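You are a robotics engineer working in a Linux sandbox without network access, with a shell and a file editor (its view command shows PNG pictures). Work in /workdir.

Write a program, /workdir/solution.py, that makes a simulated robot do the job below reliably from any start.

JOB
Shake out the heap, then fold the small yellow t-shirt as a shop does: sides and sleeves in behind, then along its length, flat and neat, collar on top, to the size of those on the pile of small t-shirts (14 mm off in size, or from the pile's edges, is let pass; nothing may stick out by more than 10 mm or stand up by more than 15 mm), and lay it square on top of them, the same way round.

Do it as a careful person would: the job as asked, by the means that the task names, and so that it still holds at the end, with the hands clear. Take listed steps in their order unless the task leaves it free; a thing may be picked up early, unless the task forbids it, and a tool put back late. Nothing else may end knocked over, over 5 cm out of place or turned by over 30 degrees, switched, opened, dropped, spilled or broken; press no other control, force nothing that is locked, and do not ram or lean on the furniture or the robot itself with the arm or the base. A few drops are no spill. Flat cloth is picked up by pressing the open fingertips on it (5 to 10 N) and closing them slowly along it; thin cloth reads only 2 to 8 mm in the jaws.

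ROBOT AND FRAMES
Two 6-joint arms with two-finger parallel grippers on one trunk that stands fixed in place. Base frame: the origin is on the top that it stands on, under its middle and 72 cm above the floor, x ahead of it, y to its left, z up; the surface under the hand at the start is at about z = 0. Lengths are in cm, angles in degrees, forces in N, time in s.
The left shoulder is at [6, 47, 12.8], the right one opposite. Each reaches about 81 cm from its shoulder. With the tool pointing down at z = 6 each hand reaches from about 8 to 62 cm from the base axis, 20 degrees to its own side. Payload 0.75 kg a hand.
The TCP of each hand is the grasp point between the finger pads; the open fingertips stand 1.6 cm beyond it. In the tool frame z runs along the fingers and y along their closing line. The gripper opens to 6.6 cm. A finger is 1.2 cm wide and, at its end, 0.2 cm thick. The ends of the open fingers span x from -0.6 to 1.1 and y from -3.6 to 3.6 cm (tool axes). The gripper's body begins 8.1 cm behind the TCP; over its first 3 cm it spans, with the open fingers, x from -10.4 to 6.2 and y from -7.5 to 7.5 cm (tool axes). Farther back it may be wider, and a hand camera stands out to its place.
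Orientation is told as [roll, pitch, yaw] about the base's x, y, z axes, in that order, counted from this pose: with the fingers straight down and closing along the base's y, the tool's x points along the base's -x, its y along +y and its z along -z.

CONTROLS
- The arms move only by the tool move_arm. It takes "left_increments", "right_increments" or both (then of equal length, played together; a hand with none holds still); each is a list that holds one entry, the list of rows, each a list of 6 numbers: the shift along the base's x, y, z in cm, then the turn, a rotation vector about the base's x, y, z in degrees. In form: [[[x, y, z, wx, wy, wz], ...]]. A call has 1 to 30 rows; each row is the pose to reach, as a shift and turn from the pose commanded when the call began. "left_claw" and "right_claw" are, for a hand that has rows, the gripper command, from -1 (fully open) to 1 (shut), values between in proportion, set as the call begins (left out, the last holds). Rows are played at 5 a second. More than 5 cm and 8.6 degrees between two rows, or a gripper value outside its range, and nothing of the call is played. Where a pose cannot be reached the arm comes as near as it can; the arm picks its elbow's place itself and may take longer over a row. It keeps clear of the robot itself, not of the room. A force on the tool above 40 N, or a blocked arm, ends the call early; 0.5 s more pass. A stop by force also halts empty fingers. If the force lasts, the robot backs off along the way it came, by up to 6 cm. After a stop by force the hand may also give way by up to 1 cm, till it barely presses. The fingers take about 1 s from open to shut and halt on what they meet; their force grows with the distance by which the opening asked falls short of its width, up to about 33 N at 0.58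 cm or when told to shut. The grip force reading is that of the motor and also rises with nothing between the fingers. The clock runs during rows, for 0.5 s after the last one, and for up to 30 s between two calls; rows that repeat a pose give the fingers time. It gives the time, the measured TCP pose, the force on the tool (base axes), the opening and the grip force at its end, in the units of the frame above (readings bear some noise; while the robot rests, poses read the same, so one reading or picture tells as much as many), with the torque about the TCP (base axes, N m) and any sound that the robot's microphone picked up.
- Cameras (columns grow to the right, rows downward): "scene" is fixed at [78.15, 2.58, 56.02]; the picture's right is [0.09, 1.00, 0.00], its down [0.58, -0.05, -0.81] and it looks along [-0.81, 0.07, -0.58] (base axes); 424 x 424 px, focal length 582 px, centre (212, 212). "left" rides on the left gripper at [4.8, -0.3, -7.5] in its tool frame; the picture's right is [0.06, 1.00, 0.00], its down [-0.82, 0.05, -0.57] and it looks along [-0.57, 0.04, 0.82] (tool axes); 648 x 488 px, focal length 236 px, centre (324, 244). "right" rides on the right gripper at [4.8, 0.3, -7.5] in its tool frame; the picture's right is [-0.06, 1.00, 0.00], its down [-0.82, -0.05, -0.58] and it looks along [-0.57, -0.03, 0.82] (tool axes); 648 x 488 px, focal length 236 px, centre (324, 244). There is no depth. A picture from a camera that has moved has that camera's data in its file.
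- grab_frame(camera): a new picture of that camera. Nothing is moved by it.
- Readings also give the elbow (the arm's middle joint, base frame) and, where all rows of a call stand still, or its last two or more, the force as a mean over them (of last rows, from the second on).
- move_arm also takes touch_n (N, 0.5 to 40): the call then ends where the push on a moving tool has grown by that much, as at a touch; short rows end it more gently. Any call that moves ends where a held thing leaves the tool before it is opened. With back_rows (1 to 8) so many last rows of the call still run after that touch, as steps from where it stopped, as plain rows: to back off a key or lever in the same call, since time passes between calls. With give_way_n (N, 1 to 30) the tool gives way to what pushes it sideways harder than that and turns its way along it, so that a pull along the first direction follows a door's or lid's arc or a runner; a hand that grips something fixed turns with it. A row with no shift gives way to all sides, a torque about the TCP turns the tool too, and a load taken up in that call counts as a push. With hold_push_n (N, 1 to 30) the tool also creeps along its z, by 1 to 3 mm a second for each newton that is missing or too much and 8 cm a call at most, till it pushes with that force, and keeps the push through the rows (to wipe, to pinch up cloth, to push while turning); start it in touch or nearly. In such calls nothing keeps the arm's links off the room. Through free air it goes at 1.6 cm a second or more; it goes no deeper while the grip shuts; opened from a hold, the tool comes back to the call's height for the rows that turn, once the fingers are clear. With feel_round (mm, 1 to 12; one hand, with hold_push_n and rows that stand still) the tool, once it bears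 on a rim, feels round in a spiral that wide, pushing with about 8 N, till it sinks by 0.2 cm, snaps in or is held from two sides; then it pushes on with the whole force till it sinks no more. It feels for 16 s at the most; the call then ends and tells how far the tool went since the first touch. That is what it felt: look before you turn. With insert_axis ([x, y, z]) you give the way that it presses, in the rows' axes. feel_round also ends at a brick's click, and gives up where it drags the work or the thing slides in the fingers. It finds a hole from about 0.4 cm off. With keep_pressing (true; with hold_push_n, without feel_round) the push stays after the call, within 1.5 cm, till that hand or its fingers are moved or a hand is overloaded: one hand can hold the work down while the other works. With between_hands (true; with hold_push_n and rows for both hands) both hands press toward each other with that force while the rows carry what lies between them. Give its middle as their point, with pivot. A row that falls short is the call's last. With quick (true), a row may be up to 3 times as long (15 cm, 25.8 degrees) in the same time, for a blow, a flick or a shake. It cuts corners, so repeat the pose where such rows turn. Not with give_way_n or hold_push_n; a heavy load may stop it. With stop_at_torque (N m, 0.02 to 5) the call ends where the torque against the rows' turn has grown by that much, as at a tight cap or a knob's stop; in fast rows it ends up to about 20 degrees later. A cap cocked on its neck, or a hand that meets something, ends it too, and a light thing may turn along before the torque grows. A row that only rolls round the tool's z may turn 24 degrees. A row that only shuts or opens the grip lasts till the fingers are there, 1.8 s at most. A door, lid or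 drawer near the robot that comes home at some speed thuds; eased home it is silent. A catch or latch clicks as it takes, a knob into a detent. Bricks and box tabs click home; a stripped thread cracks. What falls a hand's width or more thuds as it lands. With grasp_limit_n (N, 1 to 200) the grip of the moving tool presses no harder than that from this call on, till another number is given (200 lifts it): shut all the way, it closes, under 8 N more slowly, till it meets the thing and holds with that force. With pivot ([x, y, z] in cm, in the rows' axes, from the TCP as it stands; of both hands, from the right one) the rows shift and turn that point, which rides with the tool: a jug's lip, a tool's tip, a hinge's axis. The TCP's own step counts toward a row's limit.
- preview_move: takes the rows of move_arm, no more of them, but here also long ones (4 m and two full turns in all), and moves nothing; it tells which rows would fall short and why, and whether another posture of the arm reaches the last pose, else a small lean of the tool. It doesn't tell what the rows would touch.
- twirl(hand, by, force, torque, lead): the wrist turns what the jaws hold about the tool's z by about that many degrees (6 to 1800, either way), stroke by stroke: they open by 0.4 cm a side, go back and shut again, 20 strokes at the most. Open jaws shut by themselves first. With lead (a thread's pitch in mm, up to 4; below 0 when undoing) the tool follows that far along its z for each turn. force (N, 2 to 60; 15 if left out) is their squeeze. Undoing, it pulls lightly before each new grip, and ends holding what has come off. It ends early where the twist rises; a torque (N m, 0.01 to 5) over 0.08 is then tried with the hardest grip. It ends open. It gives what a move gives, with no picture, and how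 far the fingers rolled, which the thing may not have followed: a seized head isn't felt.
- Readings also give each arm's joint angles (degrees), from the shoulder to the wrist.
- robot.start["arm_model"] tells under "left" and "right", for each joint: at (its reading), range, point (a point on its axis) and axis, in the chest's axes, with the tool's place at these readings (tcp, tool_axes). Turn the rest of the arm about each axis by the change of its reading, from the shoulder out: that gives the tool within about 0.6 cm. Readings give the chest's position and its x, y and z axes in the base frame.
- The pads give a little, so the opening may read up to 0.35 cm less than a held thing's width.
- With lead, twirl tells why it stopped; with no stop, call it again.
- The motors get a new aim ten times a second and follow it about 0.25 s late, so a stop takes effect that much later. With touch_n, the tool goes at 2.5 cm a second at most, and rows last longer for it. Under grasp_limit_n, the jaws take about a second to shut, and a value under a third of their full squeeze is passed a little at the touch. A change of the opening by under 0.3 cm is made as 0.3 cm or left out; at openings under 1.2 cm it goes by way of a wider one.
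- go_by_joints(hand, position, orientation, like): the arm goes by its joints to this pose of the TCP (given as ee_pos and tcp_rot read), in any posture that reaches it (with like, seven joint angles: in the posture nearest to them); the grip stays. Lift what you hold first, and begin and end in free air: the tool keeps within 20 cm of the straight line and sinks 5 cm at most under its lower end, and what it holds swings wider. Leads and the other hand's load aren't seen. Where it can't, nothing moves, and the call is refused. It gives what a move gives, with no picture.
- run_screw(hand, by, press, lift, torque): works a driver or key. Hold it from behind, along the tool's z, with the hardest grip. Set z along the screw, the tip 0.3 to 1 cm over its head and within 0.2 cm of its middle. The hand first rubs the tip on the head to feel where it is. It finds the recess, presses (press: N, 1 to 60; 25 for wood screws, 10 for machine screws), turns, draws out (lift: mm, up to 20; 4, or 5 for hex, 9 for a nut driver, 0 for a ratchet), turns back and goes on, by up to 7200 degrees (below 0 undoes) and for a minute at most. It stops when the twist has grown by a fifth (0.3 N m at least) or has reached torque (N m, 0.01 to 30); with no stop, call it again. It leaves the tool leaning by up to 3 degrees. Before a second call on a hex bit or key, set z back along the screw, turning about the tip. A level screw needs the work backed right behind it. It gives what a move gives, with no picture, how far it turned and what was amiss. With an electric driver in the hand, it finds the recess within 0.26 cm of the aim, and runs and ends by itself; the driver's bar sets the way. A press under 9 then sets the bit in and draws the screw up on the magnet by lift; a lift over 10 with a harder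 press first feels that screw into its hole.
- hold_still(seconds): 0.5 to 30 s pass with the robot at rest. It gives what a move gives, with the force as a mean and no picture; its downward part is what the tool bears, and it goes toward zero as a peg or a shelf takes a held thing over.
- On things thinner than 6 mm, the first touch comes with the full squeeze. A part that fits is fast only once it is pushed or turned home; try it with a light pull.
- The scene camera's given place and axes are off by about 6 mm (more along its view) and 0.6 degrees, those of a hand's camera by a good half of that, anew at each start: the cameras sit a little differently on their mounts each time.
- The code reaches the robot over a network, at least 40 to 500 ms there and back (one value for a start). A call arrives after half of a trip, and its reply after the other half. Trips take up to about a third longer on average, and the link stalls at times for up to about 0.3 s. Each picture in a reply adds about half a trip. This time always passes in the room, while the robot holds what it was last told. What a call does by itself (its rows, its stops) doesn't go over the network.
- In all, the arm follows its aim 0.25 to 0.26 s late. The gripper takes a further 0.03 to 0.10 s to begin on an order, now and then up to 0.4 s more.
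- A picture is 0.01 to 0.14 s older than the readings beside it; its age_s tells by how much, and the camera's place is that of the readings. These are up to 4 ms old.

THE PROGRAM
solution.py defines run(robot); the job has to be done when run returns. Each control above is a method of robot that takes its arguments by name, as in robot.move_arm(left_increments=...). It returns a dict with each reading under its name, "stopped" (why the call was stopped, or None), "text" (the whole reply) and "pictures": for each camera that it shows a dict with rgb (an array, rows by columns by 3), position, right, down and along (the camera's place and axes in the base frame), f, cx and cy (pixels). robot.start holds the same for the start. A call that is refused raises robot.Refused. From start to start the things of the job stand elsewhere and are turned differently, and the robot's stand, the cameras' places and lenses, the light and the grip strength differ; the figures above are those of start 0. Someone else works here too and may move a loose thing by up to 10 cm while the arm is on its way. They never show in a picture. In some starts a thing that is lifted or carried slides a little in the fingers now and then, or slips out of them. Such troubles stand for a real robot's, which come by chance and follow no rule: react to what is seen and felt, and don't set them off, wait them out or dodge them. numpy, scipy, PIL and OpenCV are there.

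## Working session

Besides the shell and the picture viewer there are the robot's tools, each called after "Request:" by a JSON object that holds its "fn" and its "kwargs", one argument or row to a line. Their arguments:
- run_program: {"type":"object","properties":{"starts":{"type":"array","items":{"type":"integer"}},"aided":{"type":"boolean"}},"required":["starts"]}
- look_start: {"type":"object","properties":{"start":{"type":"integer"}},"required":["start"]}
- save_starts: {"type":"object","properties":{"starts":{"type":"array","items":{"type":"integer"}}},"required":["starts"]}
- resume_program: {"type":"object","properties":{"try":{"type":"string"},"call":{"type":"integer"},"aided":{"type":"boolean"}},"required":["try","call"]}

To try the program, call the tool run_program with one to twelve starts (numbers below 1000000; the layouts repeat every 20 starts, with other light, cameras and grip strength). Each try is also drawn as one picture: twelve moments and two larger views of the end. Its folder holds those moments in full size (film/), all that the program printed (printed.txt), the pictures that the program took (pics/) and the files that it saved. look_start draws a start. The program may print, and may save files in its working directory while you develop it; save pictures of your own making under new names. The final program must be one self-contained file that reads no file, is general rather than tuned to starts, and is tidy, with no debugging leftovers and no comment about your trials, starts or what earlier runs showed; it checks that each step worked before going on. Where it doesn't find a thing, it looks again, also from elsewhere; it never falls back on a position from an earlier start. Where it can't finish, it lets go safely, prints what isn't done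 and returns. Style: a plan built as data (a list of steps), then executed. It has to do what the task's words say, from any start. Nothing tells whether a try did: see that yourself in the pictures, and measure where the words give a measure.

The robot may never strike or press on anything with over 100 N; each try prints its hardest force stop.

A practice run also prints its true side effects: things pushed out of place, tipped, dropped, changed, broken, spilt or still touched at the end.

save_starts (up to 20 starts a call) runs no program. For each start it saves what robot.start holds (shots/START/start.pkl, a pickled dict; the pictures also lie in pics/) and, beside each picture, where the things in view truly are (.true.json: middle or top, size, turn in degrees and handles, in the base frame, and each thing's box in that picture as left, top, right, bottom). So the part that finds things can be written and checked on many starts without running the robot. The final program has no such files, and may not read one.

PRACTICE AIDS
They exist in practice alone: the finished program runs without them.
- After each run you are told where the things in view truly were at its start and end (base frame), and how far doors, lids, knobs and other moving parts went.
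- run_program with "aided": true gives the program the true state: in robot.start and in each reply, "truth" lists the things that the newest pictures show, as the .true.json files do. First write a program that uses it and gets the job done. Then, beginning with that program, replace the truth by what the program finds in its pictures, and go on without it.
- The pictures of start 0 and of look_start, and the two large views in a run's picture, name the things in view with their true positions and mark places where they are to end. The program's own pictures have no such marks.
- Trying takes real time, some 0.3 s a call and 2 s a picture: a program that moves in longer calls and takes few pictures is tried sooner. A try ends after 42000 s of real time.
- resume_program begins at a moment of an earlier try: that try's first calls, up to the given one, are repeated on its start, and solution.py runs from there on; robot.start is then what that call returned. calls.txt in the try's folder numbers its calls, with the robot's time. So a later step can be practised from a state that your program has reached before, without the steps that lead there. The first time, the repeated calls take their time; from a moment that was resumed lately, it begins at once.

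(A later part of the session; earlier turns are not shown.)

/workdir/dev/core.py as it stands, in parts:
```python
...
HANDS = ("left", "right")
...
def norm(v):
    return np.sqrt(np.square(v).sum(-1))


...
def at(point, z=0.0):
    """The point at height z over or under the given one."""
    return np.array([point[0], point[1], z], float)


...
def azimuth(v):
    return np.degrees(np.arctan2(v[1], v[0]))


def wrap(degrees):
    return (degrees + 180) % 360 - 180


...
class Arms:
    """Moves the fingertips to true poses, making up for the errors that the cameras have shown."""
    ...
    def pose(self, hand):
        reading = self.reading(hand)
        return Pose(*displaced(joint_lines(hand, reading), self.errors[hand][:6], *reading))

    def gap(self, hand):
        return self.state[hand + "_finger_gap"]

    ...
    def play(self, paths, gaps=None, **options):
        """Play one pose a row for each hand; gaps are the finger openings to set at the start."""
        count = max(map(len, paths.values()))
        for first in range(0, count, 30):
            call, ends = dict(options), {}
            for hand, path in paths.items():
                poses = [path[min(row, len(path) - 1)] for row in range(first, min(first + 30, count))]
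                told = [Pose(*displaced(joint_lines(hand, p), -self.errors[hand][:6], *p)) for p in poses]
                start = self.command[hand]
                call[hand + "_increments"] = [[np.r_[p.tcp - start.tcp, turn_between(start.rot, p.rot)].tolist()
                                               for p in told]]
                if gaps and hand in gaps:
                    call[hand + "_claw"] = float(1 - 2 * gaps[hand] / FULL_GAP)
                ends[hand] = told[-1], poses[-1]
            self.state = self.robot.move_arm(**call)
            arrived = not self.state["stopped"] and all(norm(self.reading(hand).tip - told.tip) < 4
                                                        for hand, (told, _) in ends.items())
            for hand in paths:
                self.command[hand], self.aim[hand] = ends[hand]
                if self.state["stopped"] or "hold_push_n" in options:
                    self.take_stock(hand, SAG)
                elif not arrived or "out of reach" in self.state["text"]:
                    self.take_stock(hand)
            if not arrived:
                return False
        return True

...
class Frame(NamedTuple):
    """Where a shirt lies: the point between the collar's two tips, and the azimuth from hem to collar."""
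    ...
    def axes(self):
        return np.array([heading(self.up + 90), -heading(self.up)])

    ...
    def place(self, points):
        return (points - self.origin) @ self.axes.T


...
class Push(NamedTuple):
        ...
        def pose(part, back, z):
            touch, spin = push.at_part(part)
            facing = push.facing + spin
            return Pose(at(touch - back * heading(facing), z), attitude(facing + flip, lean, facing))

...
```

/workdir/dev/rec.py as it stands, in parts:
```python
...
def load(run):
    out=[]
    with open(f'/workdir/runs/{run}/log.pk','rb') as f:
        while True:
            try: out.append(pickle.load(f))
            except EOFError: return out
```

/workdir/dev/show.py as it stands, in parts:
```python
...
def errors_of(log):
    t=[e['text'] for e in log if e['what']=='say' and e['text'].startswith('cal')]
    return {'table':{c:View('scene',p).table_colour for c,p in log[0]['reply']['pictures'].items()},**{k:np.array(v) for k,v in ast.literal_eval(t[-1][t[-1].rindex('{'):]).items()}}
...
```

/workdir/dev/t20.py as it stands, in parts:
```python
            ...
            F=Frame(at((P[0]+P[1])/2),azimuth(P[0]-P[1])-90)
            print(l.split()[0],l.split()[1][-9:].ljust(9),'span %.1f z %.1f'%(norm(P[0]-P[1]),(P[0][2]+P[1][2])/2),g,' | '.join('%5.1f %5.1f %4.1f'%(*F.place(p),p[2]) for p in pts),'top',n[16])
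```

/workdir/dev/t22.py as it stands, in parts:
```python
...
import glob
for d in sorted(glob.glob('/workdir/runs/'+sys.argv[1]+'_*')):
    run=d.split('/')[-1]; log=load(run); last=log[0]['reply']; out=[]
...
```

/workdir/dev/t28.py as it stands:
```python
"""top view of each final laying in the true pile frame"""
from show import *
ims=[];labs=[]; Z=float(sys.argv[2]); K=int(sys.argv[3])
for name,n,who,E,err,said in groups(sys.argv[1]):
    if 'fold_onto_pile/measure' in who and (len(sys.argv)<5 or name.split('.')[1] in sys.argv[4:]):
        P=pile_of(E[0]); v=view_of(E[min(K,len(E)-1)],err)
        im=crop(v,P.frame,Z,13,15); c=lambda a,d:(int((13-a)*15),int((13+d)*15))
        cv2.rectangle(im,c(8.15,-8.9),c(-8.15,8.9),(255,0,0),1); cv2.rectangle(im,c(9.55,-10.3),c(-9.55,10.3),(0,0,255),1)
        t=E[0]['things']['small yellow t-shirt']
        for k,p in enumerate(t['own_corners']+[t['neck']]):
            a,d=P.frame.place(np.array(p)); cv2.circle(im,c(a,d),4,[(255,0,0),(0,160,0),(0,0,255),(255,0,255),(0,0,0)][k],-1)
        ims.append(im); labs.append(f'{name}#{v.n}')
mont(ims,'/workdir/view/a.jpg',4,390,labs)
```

```bash
cd /workdir/dev; ls set | cut -c1-3 | uniq -c; cat hang.py; cat raw.py; cat fin.py; df -h /workdir | tail -1
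```

```text
     12 010
     12 011
     12 012
     12 013
"""crop of scene + hand pictures while a strip hangs"""
from show import *
import sys
ims=[];labs=[]
for a in sys.argv[1:]:
    run,n=a.split(':'); log=load(run); err=errors_of(log)
    for e in looks(log):
        if e['n'] in map(int,n.split(',')):
            v=view_of(e,err); im=np.ascontiguousarray(v.rgb[...,::-1])
            if v.camera=='scene':
                P=(np.array(e['last']['left_ee_pos'])+e['last']['right_ee_pos'])/2; P[2]=P[2]*.55; c=v.pixels(P); r=v.focal*16/norm(v.place-P); S=440/(2*r)
                im=cv2.warpAffine(im,np.array([[S,0,220-S*c[0]],[0,S,220-S*c[1]]]),(440,440),flags=cv2.INTER_CUBIC)
            else: im=cv2.resize(im[:400,124:524],(440,440))
            ims.append(im); labs.append(f'{run[9:]}#{v.n}')
mont(ims,'/workdir/view/a.jpg',4,440,labs)
from show import *
import sys
ims=[];labs=[]
for a in sys.argv[3:]:
    run,ns=a.split(':'); log=load(run); want=set()
    for p in ns.split(','):
        q=list(map(int,p.split('-'))); want|=set(range(q[0],q[-1]+1))
    for e in looks(log):
        if e['n'] in want: ims.append(next(iter(e['reply']['pictures'].values()))['rgb'][:,:,::-1]); labs.append(f"{run[9:]} #{e['n']} {e['args']['camera']} {e['who'][-20:]}")
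ims=[i[:424,42:606] if i.shape[1]>500 else np.pad(i,((0,0),(70,70),(0,0))) for i in ims]
mont(ims,'/workdir/view/a.jpg',int(sys.argv[1]),int(sys.argv[2]),labs)
"""close views of the package on the pile, cropped round it, with the pile's true outline"""
from show import *
import sys,os
ims=[];labs=[]
for n in sys.argv[3:]:
    log=load(f'{sys.argv[1]}_start{n}'); err=errors_of(log); P=None; k=0
    for e in log:
        for t in (e.get('reply') or {}).get('truth') or []:
            if 'white' in t['name']: P=Box(at(t['centre'],4),t['yaw']+90,16.3,17.8)
        if e['what']=='grab_frame' and os.environ.get('W','measure') in e['who'] and k<int(sys.argv[2]):
            v=view_of(e,err); k+=1; im=np.ascontiguousarray(v.rgb[...,::-1]); c=v.pixels(P.centre); r=v.focal*15/norm(v.place-P.centre); S=440/(2*r)
            A=np.array([[S,0,220-S*c[0]],[0,S,220-S*c[1]]]); im=cv2.warpAffine(im,A,(440,440),flags=cv2.INTER_CUBIC)
            q=v.pixels(P.frame.point(np.array([(1,1),(1,-1),(-1,-1),(-1,1)])*(8.15,8.9)))*S+A[:,2]
            cv2.polylines(im,[np.int32(q)],True,(255,0,0),1); ims.append(im); labs.append(f'{n}#{v.n}')
    while k<int(sys.argv[2]): ims.append(np.zeros((440,440,3),np.uint8)); labs.append(''); k+=1
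mont(ims,'/workdir/view/a.jpg',4,440,labs)
/dev/vda        252G   11G   72G  13% /
```

```bash
cd /workdir/dev; export OMP_NUM_THREADS=1; python hang.py 013_start77:87,88,89,92 013_start61:98,99,100,103 013_start65:100,101,102,105
```

```text
(no output)
```

View /workdir/view/a.jpg

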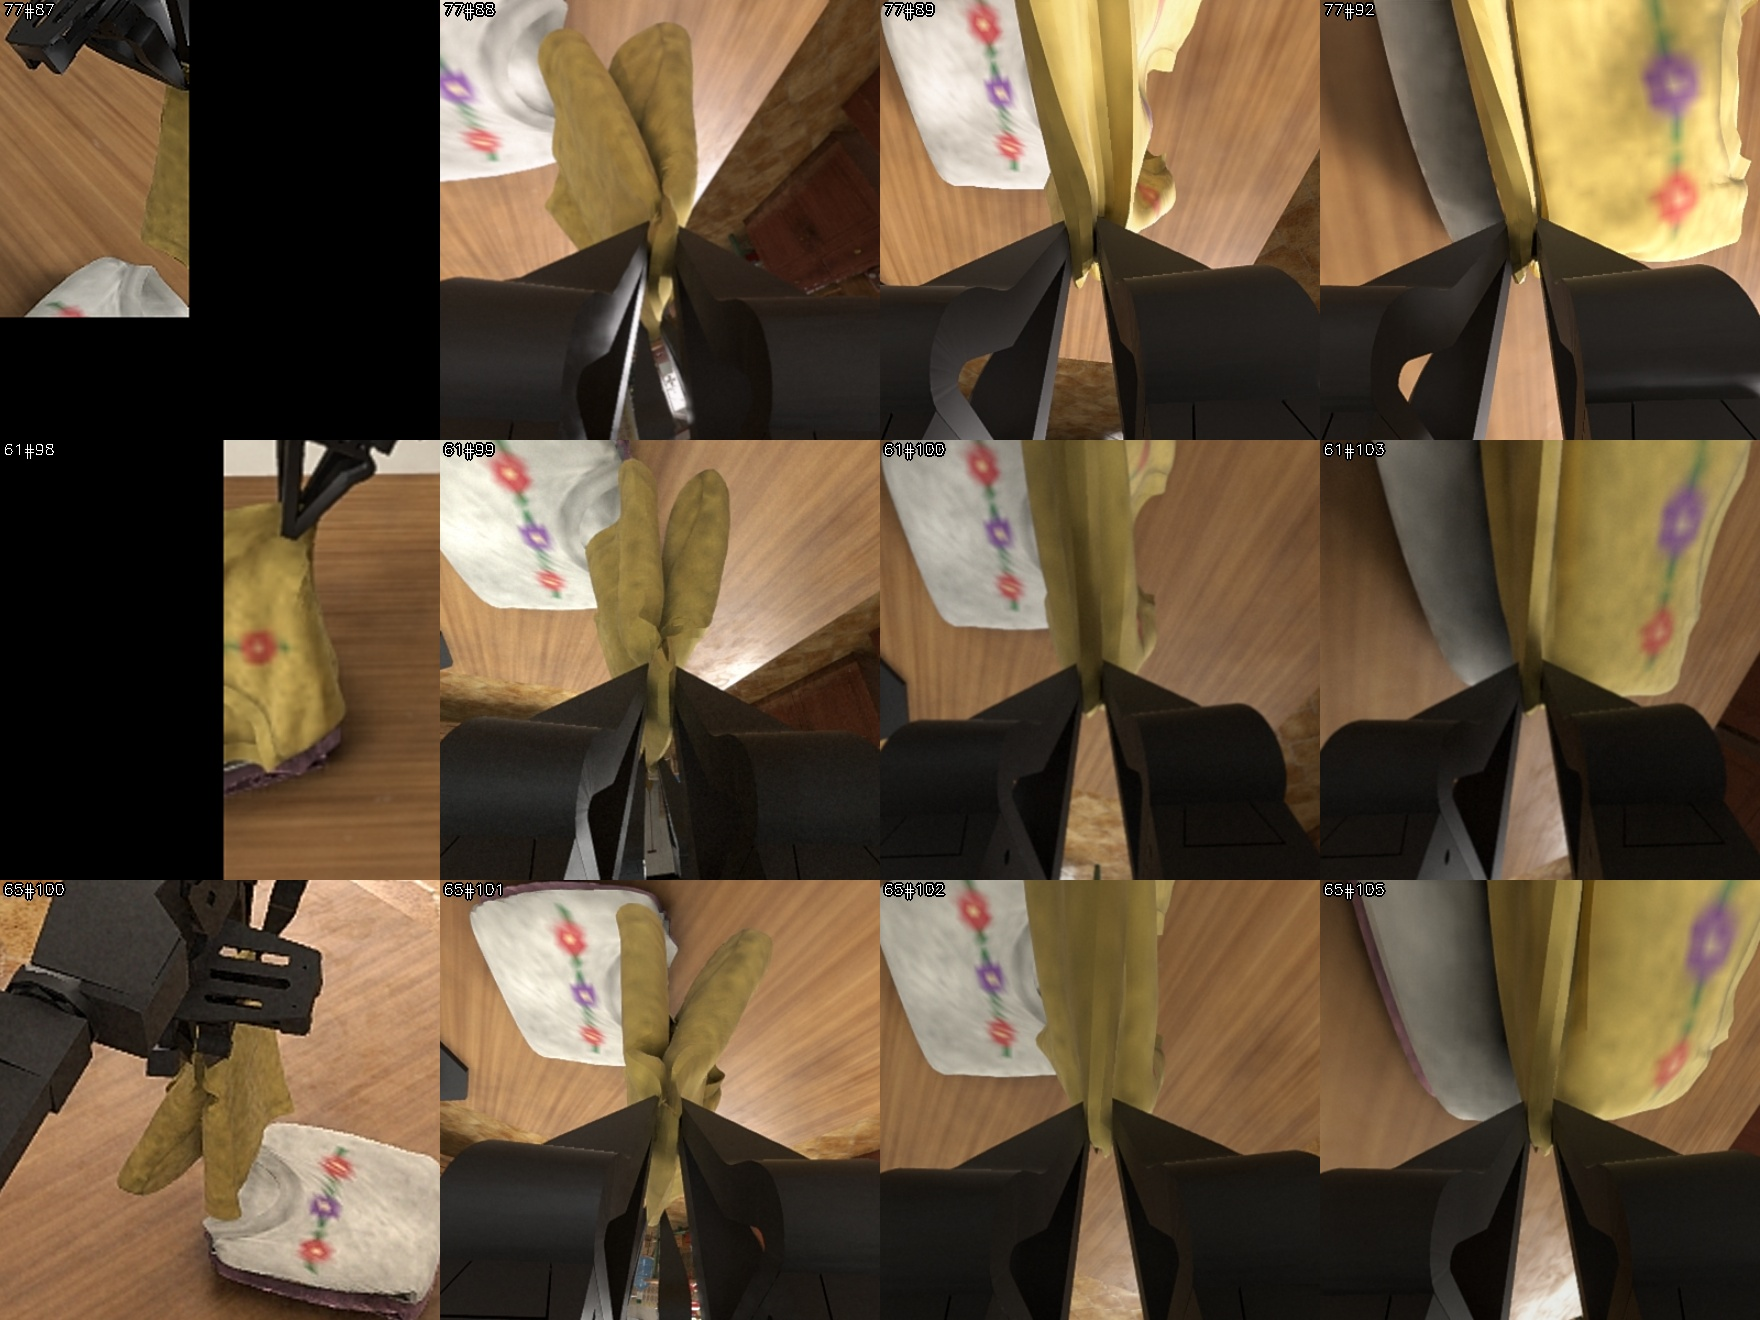

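```bash
cd /workdir/dev; export OMP_NUM_THREADS=1; cat > t29.py <<'EOF'
"""length lift: calibrated spans, in-plane leans, and the corners' moves"""
from show import *
import glob
for d in sorted(glob.glob('/workdir/runs/'+sys.argv[1]+'_*')):
    run=d.split('/')[-1]; log=load(run)
    try: err=errors_of(log)
    except Exception: continue
    A=Arms.__new__(Arms); A.errors=err; T=None; out=[]; edges=var=''
    for e in log:
        for t in (e.get('reply') or {}).get('truth') or []:
            if 'yellow' in t['name']: T=t
        if e['what']=='say':
            if e['text'].startswith('edges') and not out: edges=e['text'][e['text'].index('[['):]
            if e['text'].startswith('variant'): var=e['text']
            if e['text'].startswith('aim') and out: out.append('      '+e['text'])
            if e['text'].startswith(('box','setback')) and out: out.append('      '+e['text'][:110]); break
        if e['what']=='move_arm' and 'fold_onto_pile' in e['who'] and ('take' in e['who'] or 'carry' in e['who']):
            A.state=e['reply']; P=[A.pose(h) for h in HANDS]; F=Frame(at((P[0].tip+P[1].tip)/2),azimuth(P[0].tip-P[1].tip)-90)
            lean=[s*np.degrees(np.arcsin(p.rot[:,2]@F.axes[0])) for s,p in zip((1,-1),P)]
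            yaw=[wrap(2*(azimuth(p.rot[:,1])-F.up))/2 for p in P]
            pts=np.array(T['own_corners']+[T['neck']])
            out.append('  #%3d span %4.1f z %4.1f dz %4.1f lean %3.0f %3.0f yaw %3.0f %3.0f gap %.2f %.2f | '%(e['n'],norm(P[0].tip-P[1].tip),(P[0].tip[2]+P[1].tip[2])/2,P[0].tip[2]-P[1].tip[2],*lean,*yaw,A.gap('left'),A.gap('right'))+' | '.join('%5.1f %5.1f'%(F.place(p)[0],np.hypot(F.place(p)[1],p[2]-(P[0].tip[2]+P[1].tip[2])/2)) for p in pts))
    if out: print('==',run,var,edges); print('\n'.join(out))
EOF
python t29.py 012; python t28.py 012 5.5 0
```

```text
== 012_start40 variant (3.2, 6.4) [[-8.1, -8.1, -7.8, -8.2, -8.6], [8.3, 8.2, 8.2, 8.7, 9.4]] 3.1
  #125 span  8.6 z  5.3 dz  1.4 lean  19  29 yaw  -3  -2 gap 6.60 6.53 |   7.6  16.9 |  -6.5  17.9 |  -6.8   8.9 |   0.8  10.4 |  -1.6  17.5
      aim left [26.5  8.7  0. ] [0.3 0.  0. ] 0.06
      aim right [29.  -0.2  0. ] [0.1 0.7 0. ] 0.09
  #128 span  6.9 z  0.9 dz -0.3 lean  20  30 yaw  -4  -4 gap 6.30 6.24 |   7.9  16.8 |  -6.2  17.9 |  -7.0   6.2 |   0.5   8.2 |  -2.1  15.8
  #129 span  5.9 z  0.7 dz -0.7 lean  21  31 yaw  -6  -7 gap 0.43 0.63 |   8.7  14.6 |  -5.1  16.8 |  -6.6   3.0 |   0.3   6.3 |  -2.9  13.2
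  #130 span  7.8 z 21.0 dz -0.1 lean  36   6 yaw  -3   4 gap 0.40 0.36 |   7.1  15.8 | -10.4  14.3 |  -3.7   7.5 |   2.6  11.3 |  -2.6  13.5
  #134 span  8.0 z 17.6 dz -0.9 lean  37   5 yaw  -3   2 gap 0.40 0.36 |   8.3  15.5 | -10.3  13.7 |  -4.0   7.1 |   3.0  11.9 |  -3.5  13.2
      setback fold the  the way is blocked
== 012_start41 variant (3.2, 6.4) [[-7.6, -7.7, -7.9, -8.2, -8.2], [8.0, 8.1, 8.2, 8.5, 8.8]] 2.9
  #175 span  9.0 z  5.6 dz  2.2 lean  19  27 yaw   1   1 gap 6.60 6.54 |   5.7  18.1 |  -3.9  16.7 |   0.6   9.8 |   4.8   9.9 |   0.1  17.7
      aim left [26.8  7.6  0. ] [ 0.3 -0.3  0. ] 0.08
      aim right [29.8 -1.7  0. ] [-0.3  0.2  0. ] 0.07
  #178 span  7.6 z  0.8 dz  0.0 lean  21  28 yaw   2   2 gap 6.31 6.26 |   5.6  17.3 |  -4.2  15.8 |   0.9   7.8 |   5.1   8.0 |   0.4  16.5
  #179 span  7.1 z  0.7 dz  0.1 lean  21  29 yaw   1  -0 gap 0.70 0.81 |   6.0  14.5 |  -4.3  13.1 |   0.3   5.5 |   4.5   6.0 |  -0.1  13.8
  #180 span  9.5 z 20.9 dz  0.1 lean  34   1 yaw   2   1 gap 0.56 0.78 |   7.9  15.8 |  -7.3  12.7 |  -2.8  11.1 |   1.0   8.8 |  -1.0  14.5
  #184 span  9.5 z 18.9 dz  0.5 lean  32   4 yaw   2   2 gap 0.56 0.78 |   8.4  15.5 |  -6.7  13.2 |  -2.3  11.2 |   1.4   8.8 |  -0.4  14.5
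  #185 span 10.2 z  5.9 dz -0.9 lean  29   6 yaw  15  -0 gap 0.59 0.78 |   9.6  11.6 |  -5.5  10.3 |  -0.6   9.6 |   1.7   7.1 |   0.1  13.6
      box 18.1 15.9 out 2.1 stick 1.0 rel [0.3 1.1] -1 ext [[-9.3, 10.3], [-7.7, 9.5]] top 7.4
== 012_start42 variant (2.4, 6.4) [[-7.8, -7.9, -7.9, -7.9, -8.0], [8.4, 8.2, 8.3, 8.5, 8.9]] 2.8
  # 76 span 11.4 z  5.5 dz  2.4 lean  20  -1 yaw  -1  -1 gap 6.60 6.60 |   5.5  17.1 |  -4.1  16.7 |  -2.7  10.4 |   3.3  10.9 |  -0.3  18.0
      aim left [26.4  9.   0. ] [ 0.1 -0.1  0. ] 0.07
      aim right [29.1 -2.   0. ] [0.1 0.2 0. ] 0.08
  # 79 span 10.3 z  0.5 dz  0.2 lean  20   0 yaw  -1  -1 gap 6.21 6.21 |   5.6  16.0 |  -3.8  15.8 |  -2.8   8.7 |   3.3   9.3 |  -0.4  17.0
  # 80 span  9.7 z  0.5 dz  0.2 lean  21   1 yaw  -2  -2 gap 0.60 0.78 |   5.8  13.6 |  -3.9  13.7 |  -3.1   6.8 |   3.1   7.4 |  -1.1  14.6
  # 81 span 11.5 z 21.2 dz -0.1 lean  43  -0 yaw  -6   2 gap 0.60 0.70 |   3.3  13.7 |  -4.3  14.4 |  -1.0  11.6 |   2.7  10.8 |  -2.2  14.8
  # 85 span 11.5 z 19.1 dz  0.3 lean  44  -0 yaw  -6   3 gap 0.60 0.70 |   3.5  13.4 |  -4.0  14.6 |  -0.7  11.7 |   3.0  10.7 |  -1.7  14.8
  # 86 span 10.7 z 16.7 dz  0.3 lean  40   1 yaw -16   5 gap 0.57 0.70 |   1.0  11.8 |  -4.8  12.5 |  -0.0  11.0 |   0.7   9.0 |  -3.3  12.9
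  # 87 span 11.8 z  6.0 dz -0.5 lean  28   2 yaw  17   4 gap 0.52 0.70 |  -2.8   3.4 |  -1.8  10.9 |  -0.3  10.8 |  -1.1   3.5 |  -5.2   4.5
      box 11.5 18.1 out 7.0 stick 1.7 rel [0.  4.5] -25 ext [[-6.5, 8.6], [-5.7, 15.9]] top 10.4
== 012_start43 variant (3.9, 6.4) [[-8.1, -7.9, -7.8, -7.9, -8.0], [8.1, 8.5, 8.9, 9.3, 10.0]] 2.5
  #100 span  9.1 z  5.3 dz  2.0 lean  19  19 yaw   0   1 gap 6.59 6.58 |   8.5  17.1 |  -3.7  17.2 |  -6.4  10.4 |   2.0   8.5 |  -0.3  16.9
      aim left [27.1  8.1  0. ] [ 0.2 -0.2  0. ] 0.08
      aim right [29.4 -0.2  0. ] [0.  0.2 0. ] 0.05
  #103 span  6.5 z  0.7 dz  0.2 lean  21  20 yaw  -0  -1 gap 6.21 6.27 |   8.9  16.2 |  -3.1  16.3 |  -6.0   8.7 |   2.4   6.7 |   0.0  16.0
  #104 span  5.7 z  0.4 dz  0.1 lean  21  21 yaw   4   2 gap 0.37 0.72 |   7.5  14.8 |  -4.2  13.3 |  -5.7   6.3 |   2.3   4.1 |   0.1  13.1
  #105 span  7.6 z 20.6 dz  0.1 lean  43   0 yaw  -9   0 gap 0.35 0.70 |   6.8  14.6 |  -5.7  13.9 |  -0.6  10.7 |  -0.3   4.3 |  -1.1  12.6
  #109 span  7.8 z 18.2 dz  0.1 lean  37   0 yaw  -9  -0 gap 0.35 0.70 |   7.7  14.2 |  -5.6  14.1 |  -0.5  10.9 |  -0.2   4.3 |  -0.8  12.7
  #110 span  6.5 z 16.5 dz  1.0 lean  43   1 yaw -12   5 gap 0.34 0.70 |   3.6  10.5 |  -5.7  12.4 |   1.8  10.2 |   0.5   4.1 |   0.3  11.6
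  #111 span  8.4 z  6.6 dz -0.2 lean  30   5 yaw  15   2 gap 0.34 0.69 |   3.1   6.3 |  -4.5  10.8 |   2.3   9.5 |   0.6   3.0 |   0.0   6.7
      box 14.9 15.3 out 4.2 stick 0.6 rel [-0.3  3.8] 15 ext [[-7.8, 7.9], [-5.7, 13.1]] top 10.7
== 012_start44 variant (1.5, 6.4) [[-7.8, -7.9, -7.7, -7.7, -7.7], [8.0, 8.2, 8.5, 9.2, 9.8]] 2.4
  #107 span 12.0 z  5.7 dz  2.6 lean  20  19 yaw  -1  -1 gap 6.59 6.59 |   6.9  17.6 |  -4.3  18.1 |  -7.0  10.7 |   0.9  10.0 |  -0.1  17.3
      aim left [26.   9.8  0. ] [ 0.3 -0.2  0. ] 0.08
      aim right [29.6 -2.5  0. ] [0.  0.5 0. ] 0.06
  #110 span 10.5 z  0.7 dz  0.2 lean  21  21 yaw  -1  -1 gap 6.32 6.32 |   7.1  16.7 |  -4.2  17.0 |  -6.7   8.9 |   1.2   8.2 |   0.1  16.3
  #111 span 10.2 z  0.7 dz  0.2 lean  21  21 yaw  -1  -2 gap 0.78 0.66 |   7.6  14.0 |  -4.5  14.1 |  -6.7   6.6 |   1.6   6.2 |   0.5  13.6
  #112 span 12.4 z 21.1 dz  0.3 lean  27  -0 yaw   0   0 gap 0.74 0.66 |   9.6  13.3 |  -9.1  14.3 |  -3.0  11.5 |   2.2   9.9 |   0.0  14.3
  #116 span 12.6 z 18.7 dz  0.3 lean  23  -0 yaw   1   1 gap 0.74 0.66 |   9.9  13.5 |  -9.8  14.0 |  -3.0  11.5 |   2.4   9.9 |   0.1  14.3
  #117 span 13.3 z  6.3 dz -0.3 lean  17  11 yaw  11  -5 gap 0.74 0.66 |  10.5   8.9 |  -7.7   7.2 |  -1.9   8.3 |   3.1   6.4 |   0.7  13.3
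      box 17.4 16.0 out 1.4 stick 0.8 rel [0.4 1.5] 0 ext [[-9.0, 9.5], [-7.1, 9.8]] top 8.2
== 012_start45 variant (3.9, 6.4) [[-8.3, -8.7, -8.0, -7.8, -7.7], [8.0, 8.2, 8.2, 8.5, 9.0]] 2.5
  # 89 span  8.3 z  5.4 dz  1.7 lean  19  19 yaw  -0  -0 gap 6.60 6.55 |   5.5  18.1 |  -3.5  16.9 |  -8.6  11.2 |   1.1   9.3 |   0.1  17.6
      aim left [27.1  7.3  0. ] [ 0.  -0.2  0. ] 0.08
      aim right [29.3 -0.8  0. ] [0.  0.3 0. ] 0.08
  # 92 span  6.4 z  0.7 dz  0.4 lean  20  20 yaw  -1  -1 gap 6.30 6.28 |   6.0  17.3 |  -3.0  16.0 |  -8.5   9.7 |   1.2   7.7 |  -0.0  16.7
  # 93 span  5.4 z  0.4 dz  0.1 lean  21  21 yaw  -2  -3 gap 0.40 0.70 |   5.6  15.0 |  -2.0  13.3 |  -8.3   7.0 |   1.0   5.7 |  -0.5  14.4
  # 94 span  6.9 z 21.6 dz  1.3 lean  33   9 yaw  18   8 gap 0.35 0.65 |   2.7  12.9 |  -5.8  13.9 |  -3.0  12.0 |   1.9   9.7 |  -0.1  13.7
  # 95 span  7.2 z 21.2 dz  0.6 lean  40  -0 yaw  14   7 gap 0.33 0.65 |   1.6   7.4 |  -4.2  13.2 |  -3.6  11.4 |   0.6   5.3 |   0.5   8.8
  # 99 span  7.2 z 18.9 dz  0.7 lean  36  -1 yaw  14   7 gap 0.33 0.65 |   1.7   7.4 |  -4.0  13.3 |  -3.5  11.4 |   0.6   5.3 |   0.3   8.8
  #100 span  8.7 z  6.5 dz -0.5 lean  33   3 yaw  15   3 gap 0.35 0.62 |  -0.7   7.4 |  -2.9   9.7 |  -2.3  10.0 |  -1.0   5.0 |  -3.2   7.9
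      box 15.0 16.5 out 4.7 stick 0.5 rel [-0.3  4. ] 8 ext [[-7.6, 7.6], [-5.2, 13.6]] top 9.2
== 012_start48 variant (3.2, 4.4) [[-7.6, -9.3, -8.4, -7.9, -7.6], [7.9, 7.9, 8.1, 8.2, 8.7]] 2.9
  # 92 span 10.4 z  5.4 dz  1.9 lean  27  -1 yaw   0   0 gap 4.37 4.38 |   4.8  17.9 |  -2.2  16.7 |  -6.6   8.0 |   3.9   8.5 |   0.5  18.2
      aim left [27.5  8.5  0. ] [ 0.  -0.3  0. ] 0.07
      aim right [30.1 -0.9  0. ] [0.2 0.1 0. ] 0.12
  # 95 span  8.1 z  0.5 dz  0.7 lean  29   0 yaw  -1  -1 gap 4.37 4.37 |   5.5  17.3 |  -1.6  16.2 |  -6.2   5.7 |   4.3   6.3 |   0.8  17.2
  # 96 span  7.9 z  0.3 dz  0.6 lean  29   1 yaw  -5  -6 gap 0.41 0.52 |   7.6  15.7 |  -0.7  15.5 |  -6.5   4.2 |   4.0   5.7 |  -0.2  15.7
  # 97 span  9.5 z 22.2 dz  0.4 lean  41  -1 yaw  -3   3 gap 0.39 0.28 |   8.0  15.9 |  -5.9  16.0 |  -9.9  10.6 |   4.4  14.8 |   0.5  17.1
  #101 span  9.4 z 19.6 dz  0.1 lean  41  -1 yaw  -1   5 gap 0.39 0.28 |   7.4  16.0 |  -6.2  15.7 | -10.1  10.4 |   4.2  15.0 |   0.1  17.2
  #102 span  9.8 z 17.7 dz  0.2 lean  37  -0 yaw -15   2 gap 0.37 0.28 |   6.1  12.8 |  -5.6  13.6 |  -9.4  10.9 |   5.0  11.9 |   2.4  15.6
  #103 span 10.8 z 16.7 dz -0.2 lean  42  -0 yaw  50   1 gap 0.00 0.28 |   8.6  16.4 |  -5.8  12.4 | -10.2  10.6 |   5.1  14.1 |  -0.8  17.2
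      setback fold the  stopped in row 14 (left hand): the held thing left the tool; the commanded pose is now the m
== 012_start49 variant (3.9, 5.2) [[-7.8, -7.7, -7.8, -7.6, -7.6], [8.4, 8.1, 8.1, 8.6, 9.2]] 2.9
  # 83 span  7.9 z  5.6 dz  1.6 lean  29  27 yaw  -1  -1 gap 5.18 5.15 |   6.6  18.0 |  -2.5  17.6 |  -0.3  10.6 |   3.1  10.6 |  -0.0  17.2
      aim left [26.9  7.2  0. ] [ 0.  -0.5  0. ] 0.06
      aim right [29.  -0.5  0. ] [-0.1  0.   0. ] 0.05
  # 86 span  5.7 z  1.0 dz  0.3 lean  31  29 yaw  -2  -2 gap 5.18 5.15 |   7.4  16.7 |  -1.6  16.4 |   0.0   9.4 |   3.5   9.4 |   0.2  16.6
  # 87 span  4.5 z  0.7 dz  0.3 lean  32  29 yaw  -5  -6 gap 0.43 0.61 |   7.2  14.3 |  -0.8  14.6 |  -0.1   7.3 |   3.0   7.0 |   0.3  13.7
  # 88 span  6.9 z 21.3 dz -0.1 lean  36   5 yaw   3   2 gap 0.42 0.58 |   7.5  15.5 |  -7.0  14.4 |  -1.6  10.7 |   1.1  11.9 |  -2.4  14.7
  # 92 span  6.9 z 19.8 dz -0.5 lean  36   6 yaw   2   2 gap 0.42 0.58 |   7.4  15.8 |  -7.1  14.2 |  -1.4  10.6 |   0.8  12.0 |  -2.9  14.7
      setback fold the  the way is blocked
== 012_start50 variant (2.4, 5.2) [[-7.3, -7.6, -7.6, -7.8, -8.0], [7.8, 8.0, 8.2, 8.7, 9.1]] 2.3
  # 76 span 10.5 z  5.6 dz  1.7 lean  19  27 yaw   2   2 gap 5.19 5.19 |   5.2  17.4 |  -5.1  17.2 |  -4.6   8.6 |   6.9  11.4 |   0.4  18.0
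      aim left [27.1  8.7  0. ] [ 0.2 -0.3  0. ] 0.09
      aim right [29.9 -1.9  0. ] [-0.3  0.2  0. ] 0.07
  # 79 span  8.9 z  0.8 dz  0.1 lean  21  28 yaw   1   1 gap 5.19 5.19 |   5.2  16.4 |  -5.1  16.2 |  -4.8   6.7 |   6.6  10.2 |   0.2  17.4
  # 80 span  7.9 z  0.6 dz  0.3 lean  21  29 yaw  -1  -2 gap 0.70 0.66 |   5.7  14.0 |  -4.6  14.0 |  -4.9   5.2 |   6.5   8.2 |   0.3  15.4
  # 81 span 10.5 z 21.9 dz  0.3 lean  29   2 yaw  -0   3 gap 0.66 0.62 |   7.2  14.8 | -10.2  13.9 |  -0.7  11.7 |  -0.2  11.6 |  -0.5  15.1
  # 85 span 10.6 z 19.8 dz  0.8 lean  28   4 yaw  -0   1 gap 0.66 0.62 |   7.8  14.7 |  -9.5  14.5 |  -0.5  11.9 |   0.2  11.6 |   0.0  15.1
  # 86 span 11.3 z  6.2 dz -0.8 lean  30   5 yaw  19   7 gap 0.62 0.62 |  12.9  10.4 |  -7.2  13.1 |   1.0  10.1 |   1.2  10.1 |   1.2  15.1
      box 17.9 16.4 out 1.9 stick 0.9 rel [0.2 0.9] -1 ext [[-9.4, 10.0], [-7.7, 9.4]] top 7.6
== 012_start53 variant (3.2, 5.4) [[-7.3, -7.4, -7.6, -7.7, -7.7], [7.8, 7.9, 8.2, 8.9, 9.7]] 3.4
  #164 span  9.4 z  5.8 dz  2.0 lean  29  19 yaw   1   2 gap 5.40 5.40 |   5.7  17.3 |  -4.5  16.7 |  -1.8  10.0 |   2.2  11.0 |  -0.2  18.3
      aim left [26.5  7.6  0. ] [ 0.1 -0.2  0. ] 0.09
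      aim right [28.6 -1.4  0. ] [0.1 0.5 0. ] 0.05
  #167 span  6.7 z  0.8 dz  0.3 lean  31  20 yaw  -0  -1 gap 5.40 5.40 |   6.7  16.6 |  -3.7  16.3 |  -1.6   7.6 |   2.4   9.1 |  -0.2  17.0
  #168 span  5.8 z  0.7 dz  0.2 lean  32  21 yaw  -0  -1 gap 0.64 0.64 |   6.5  14.2 |  -3.9  14.2 |  -1.4   6.2 |   2.6   7.5 |   0.4  15.0
  #169 span  8.9 z 21.6 dz -0.5 lean  38  -0 yaw   2   2 gap 0.60 0.64 |   7.8  15.3 |  -8.7  13.9 |  -2.5  11.7 |   1.0  10.5 |  -1.2  14.9
  #173 span  8.8 z 19.4 dz -0.5 lean  37   1 yaw  -0   1 gap 0.60 0.64 |   8.2  15.2 |  -8.5  14.0 |  -2.4  11.7 |   1.2  10.6 |  -1.0  15.1
  #174 span  9.6 z  5.9 dz  0.5 lean  30  11 yaw  13  -4 gap 0.56 0.60 |  10.1  12.7 |  -8.3  12.0 |  -0.7  10.0 |   2.5   8.9 |   0.0  14.7
      box 17.2 16.2 out 1.1 stick 1.0 rel [0.2 0.9] 1 ext [[-9.3, 9.0], [-7.8, 9.4]] top 7.4
== 012_start54 variant (2.6, 6.4) [[-8.1, -8.1, -8.1, -7.8, -7.6], [8.2, 8.1, 8.2, 8.2, 8.8]] 2.5
  #150 span 10.5 z  5.5 dz  2.3 lean  19  27 yaw   2   3 gap 6.61 6.61 |   4.9  17.7 |  -3.0  16.1 |  -3.8  11.6 |   2.9   8.0 |   1.6  17.9
      aim left [25.6  8.4  0. ] [-0.2 -0.5  0. ] 0.07
      aim right [28.4 -2.1  0. ] [0.1 0.  0. ] 0.06
  #153 span  8.7 z  0.8 dz  0.0 lean  21  28 yaw  -4  -5 gap 6.31 6.31 |   7.2  16.1 |  -0.9  15.5 |  -4.5   9.8 |   2.4   6.2 |   0.0  17.0
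  #154 span  8.0 z  0.7 dz  0.3 lean  21  29 yaw  -7  -7 gap 0.68 0.76 |   6.8  13.6 |  -1.1  12.9 |  -4.6   7.5 |   2.1   4.1 |   0.0  14.5
  #155 span 10.2 z 21.2 dz  0.1 lean  32  -0 yaw   0   2 gap 0.65 0.65 |   3.9  14.6 |  -6.8  13.7 |  -2.6  12.1 |   0.5   9.8 |  -1.1  14.5
  #159 span 10.3 z 18.7 dz  0.1 lean  28   4 yaw   1   1 gap 0.65 0.65 |   4.8  14.5 |  -6.1  13.8 |  -2.0  12.0 |   0.3   9.7 |  -0.8  14.5
  #160 span 10.9 z  6.4 dz -0.2 lean  28   4 yaw  16   4 gap 0.68 0.65 |   7.2  12.2 |  -4.1  11.5 |  -0.5  10.0 |   1.9   7.9 |   1.0  13.0
      box 17.8 15.8 out 1.8 stick 1.2 rel [-0.2  0.6] 0 ext [[-9.6, 9.9], [-7.9, 9.0]] top 7.9
== 012_start58 variant (3.2, 5.4) [[-7.7, -7.8, -7.9, -8.2, -8.4], [8.3, 8.8, 8.4, 8.8, 9.1]] 2.6
  # 76 span  9.7 z  5.0 dz  2.1 lean  19  26 yaw   5   6 gap 5.40 5.40 |   4.9  18.4 |  -4.8  16.4 |  -1.6  10.3 |   6.7   7.2 |   2.1  17.3
      aim left [27.2  9.1  0. ] [ 0.2 -0.5  0. ] 0.1
      aim right [29.6 -0.4  0. ] [ 0.1 -0.2  0. ] 0.06
  # 79 span  7.6 z  0.8 dz  0.1 lean  20  29 yaw  -3  -3 gap 5.40 5.40 |   7.6  17.1 |  -2.4  16.5 |  -2.7   8.5 |   6.0   6.1 |  -0.1  16.5
  # 80 span  6.6 z  0.6 dz  0.4 lean  21  29 yaw  -4  -4 gap 0.78 0.60 |   7.2  15.4 |  -3.6  14.1 |  -3.0   7.0 |   6.1   4.9 |  -0.3  14.5
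  # 81 span  9.7 z 21.9 dz  0.1 lean  33   2 yaw   1  -0 gap 0.48 0.56 |   9.4  15.9 |  -9.0  13.8 |  -3.4  11.7 |   2.6  11.4 |  -1.6  15.1
  # 85 span  9.7 z 19.2 dz  0.6 lean  32   4 yaw  -2  -2 gap 0.48 0.56 |  10.1  15.4 |  -8.4  14.4 |  -3.3  12.1 |   3.2  11.1 |  -1.1  15.0
  # 86 span 10.4 z  6.2 dz -0.7 lean  27   8 yaw  17   2 gap 0.48 0.56 |  10.1  12.1 |  -6.7  12.9 |  -1.8  12.1 |   3.8   9.2 |   0.3  15.2
      box 18.3 16.3 out 1.6 stick 0.6 rel [-0.3  1.2] 0 ext [[-9.7, 9.2], [-7.6, 9.5]] top 7.3
```

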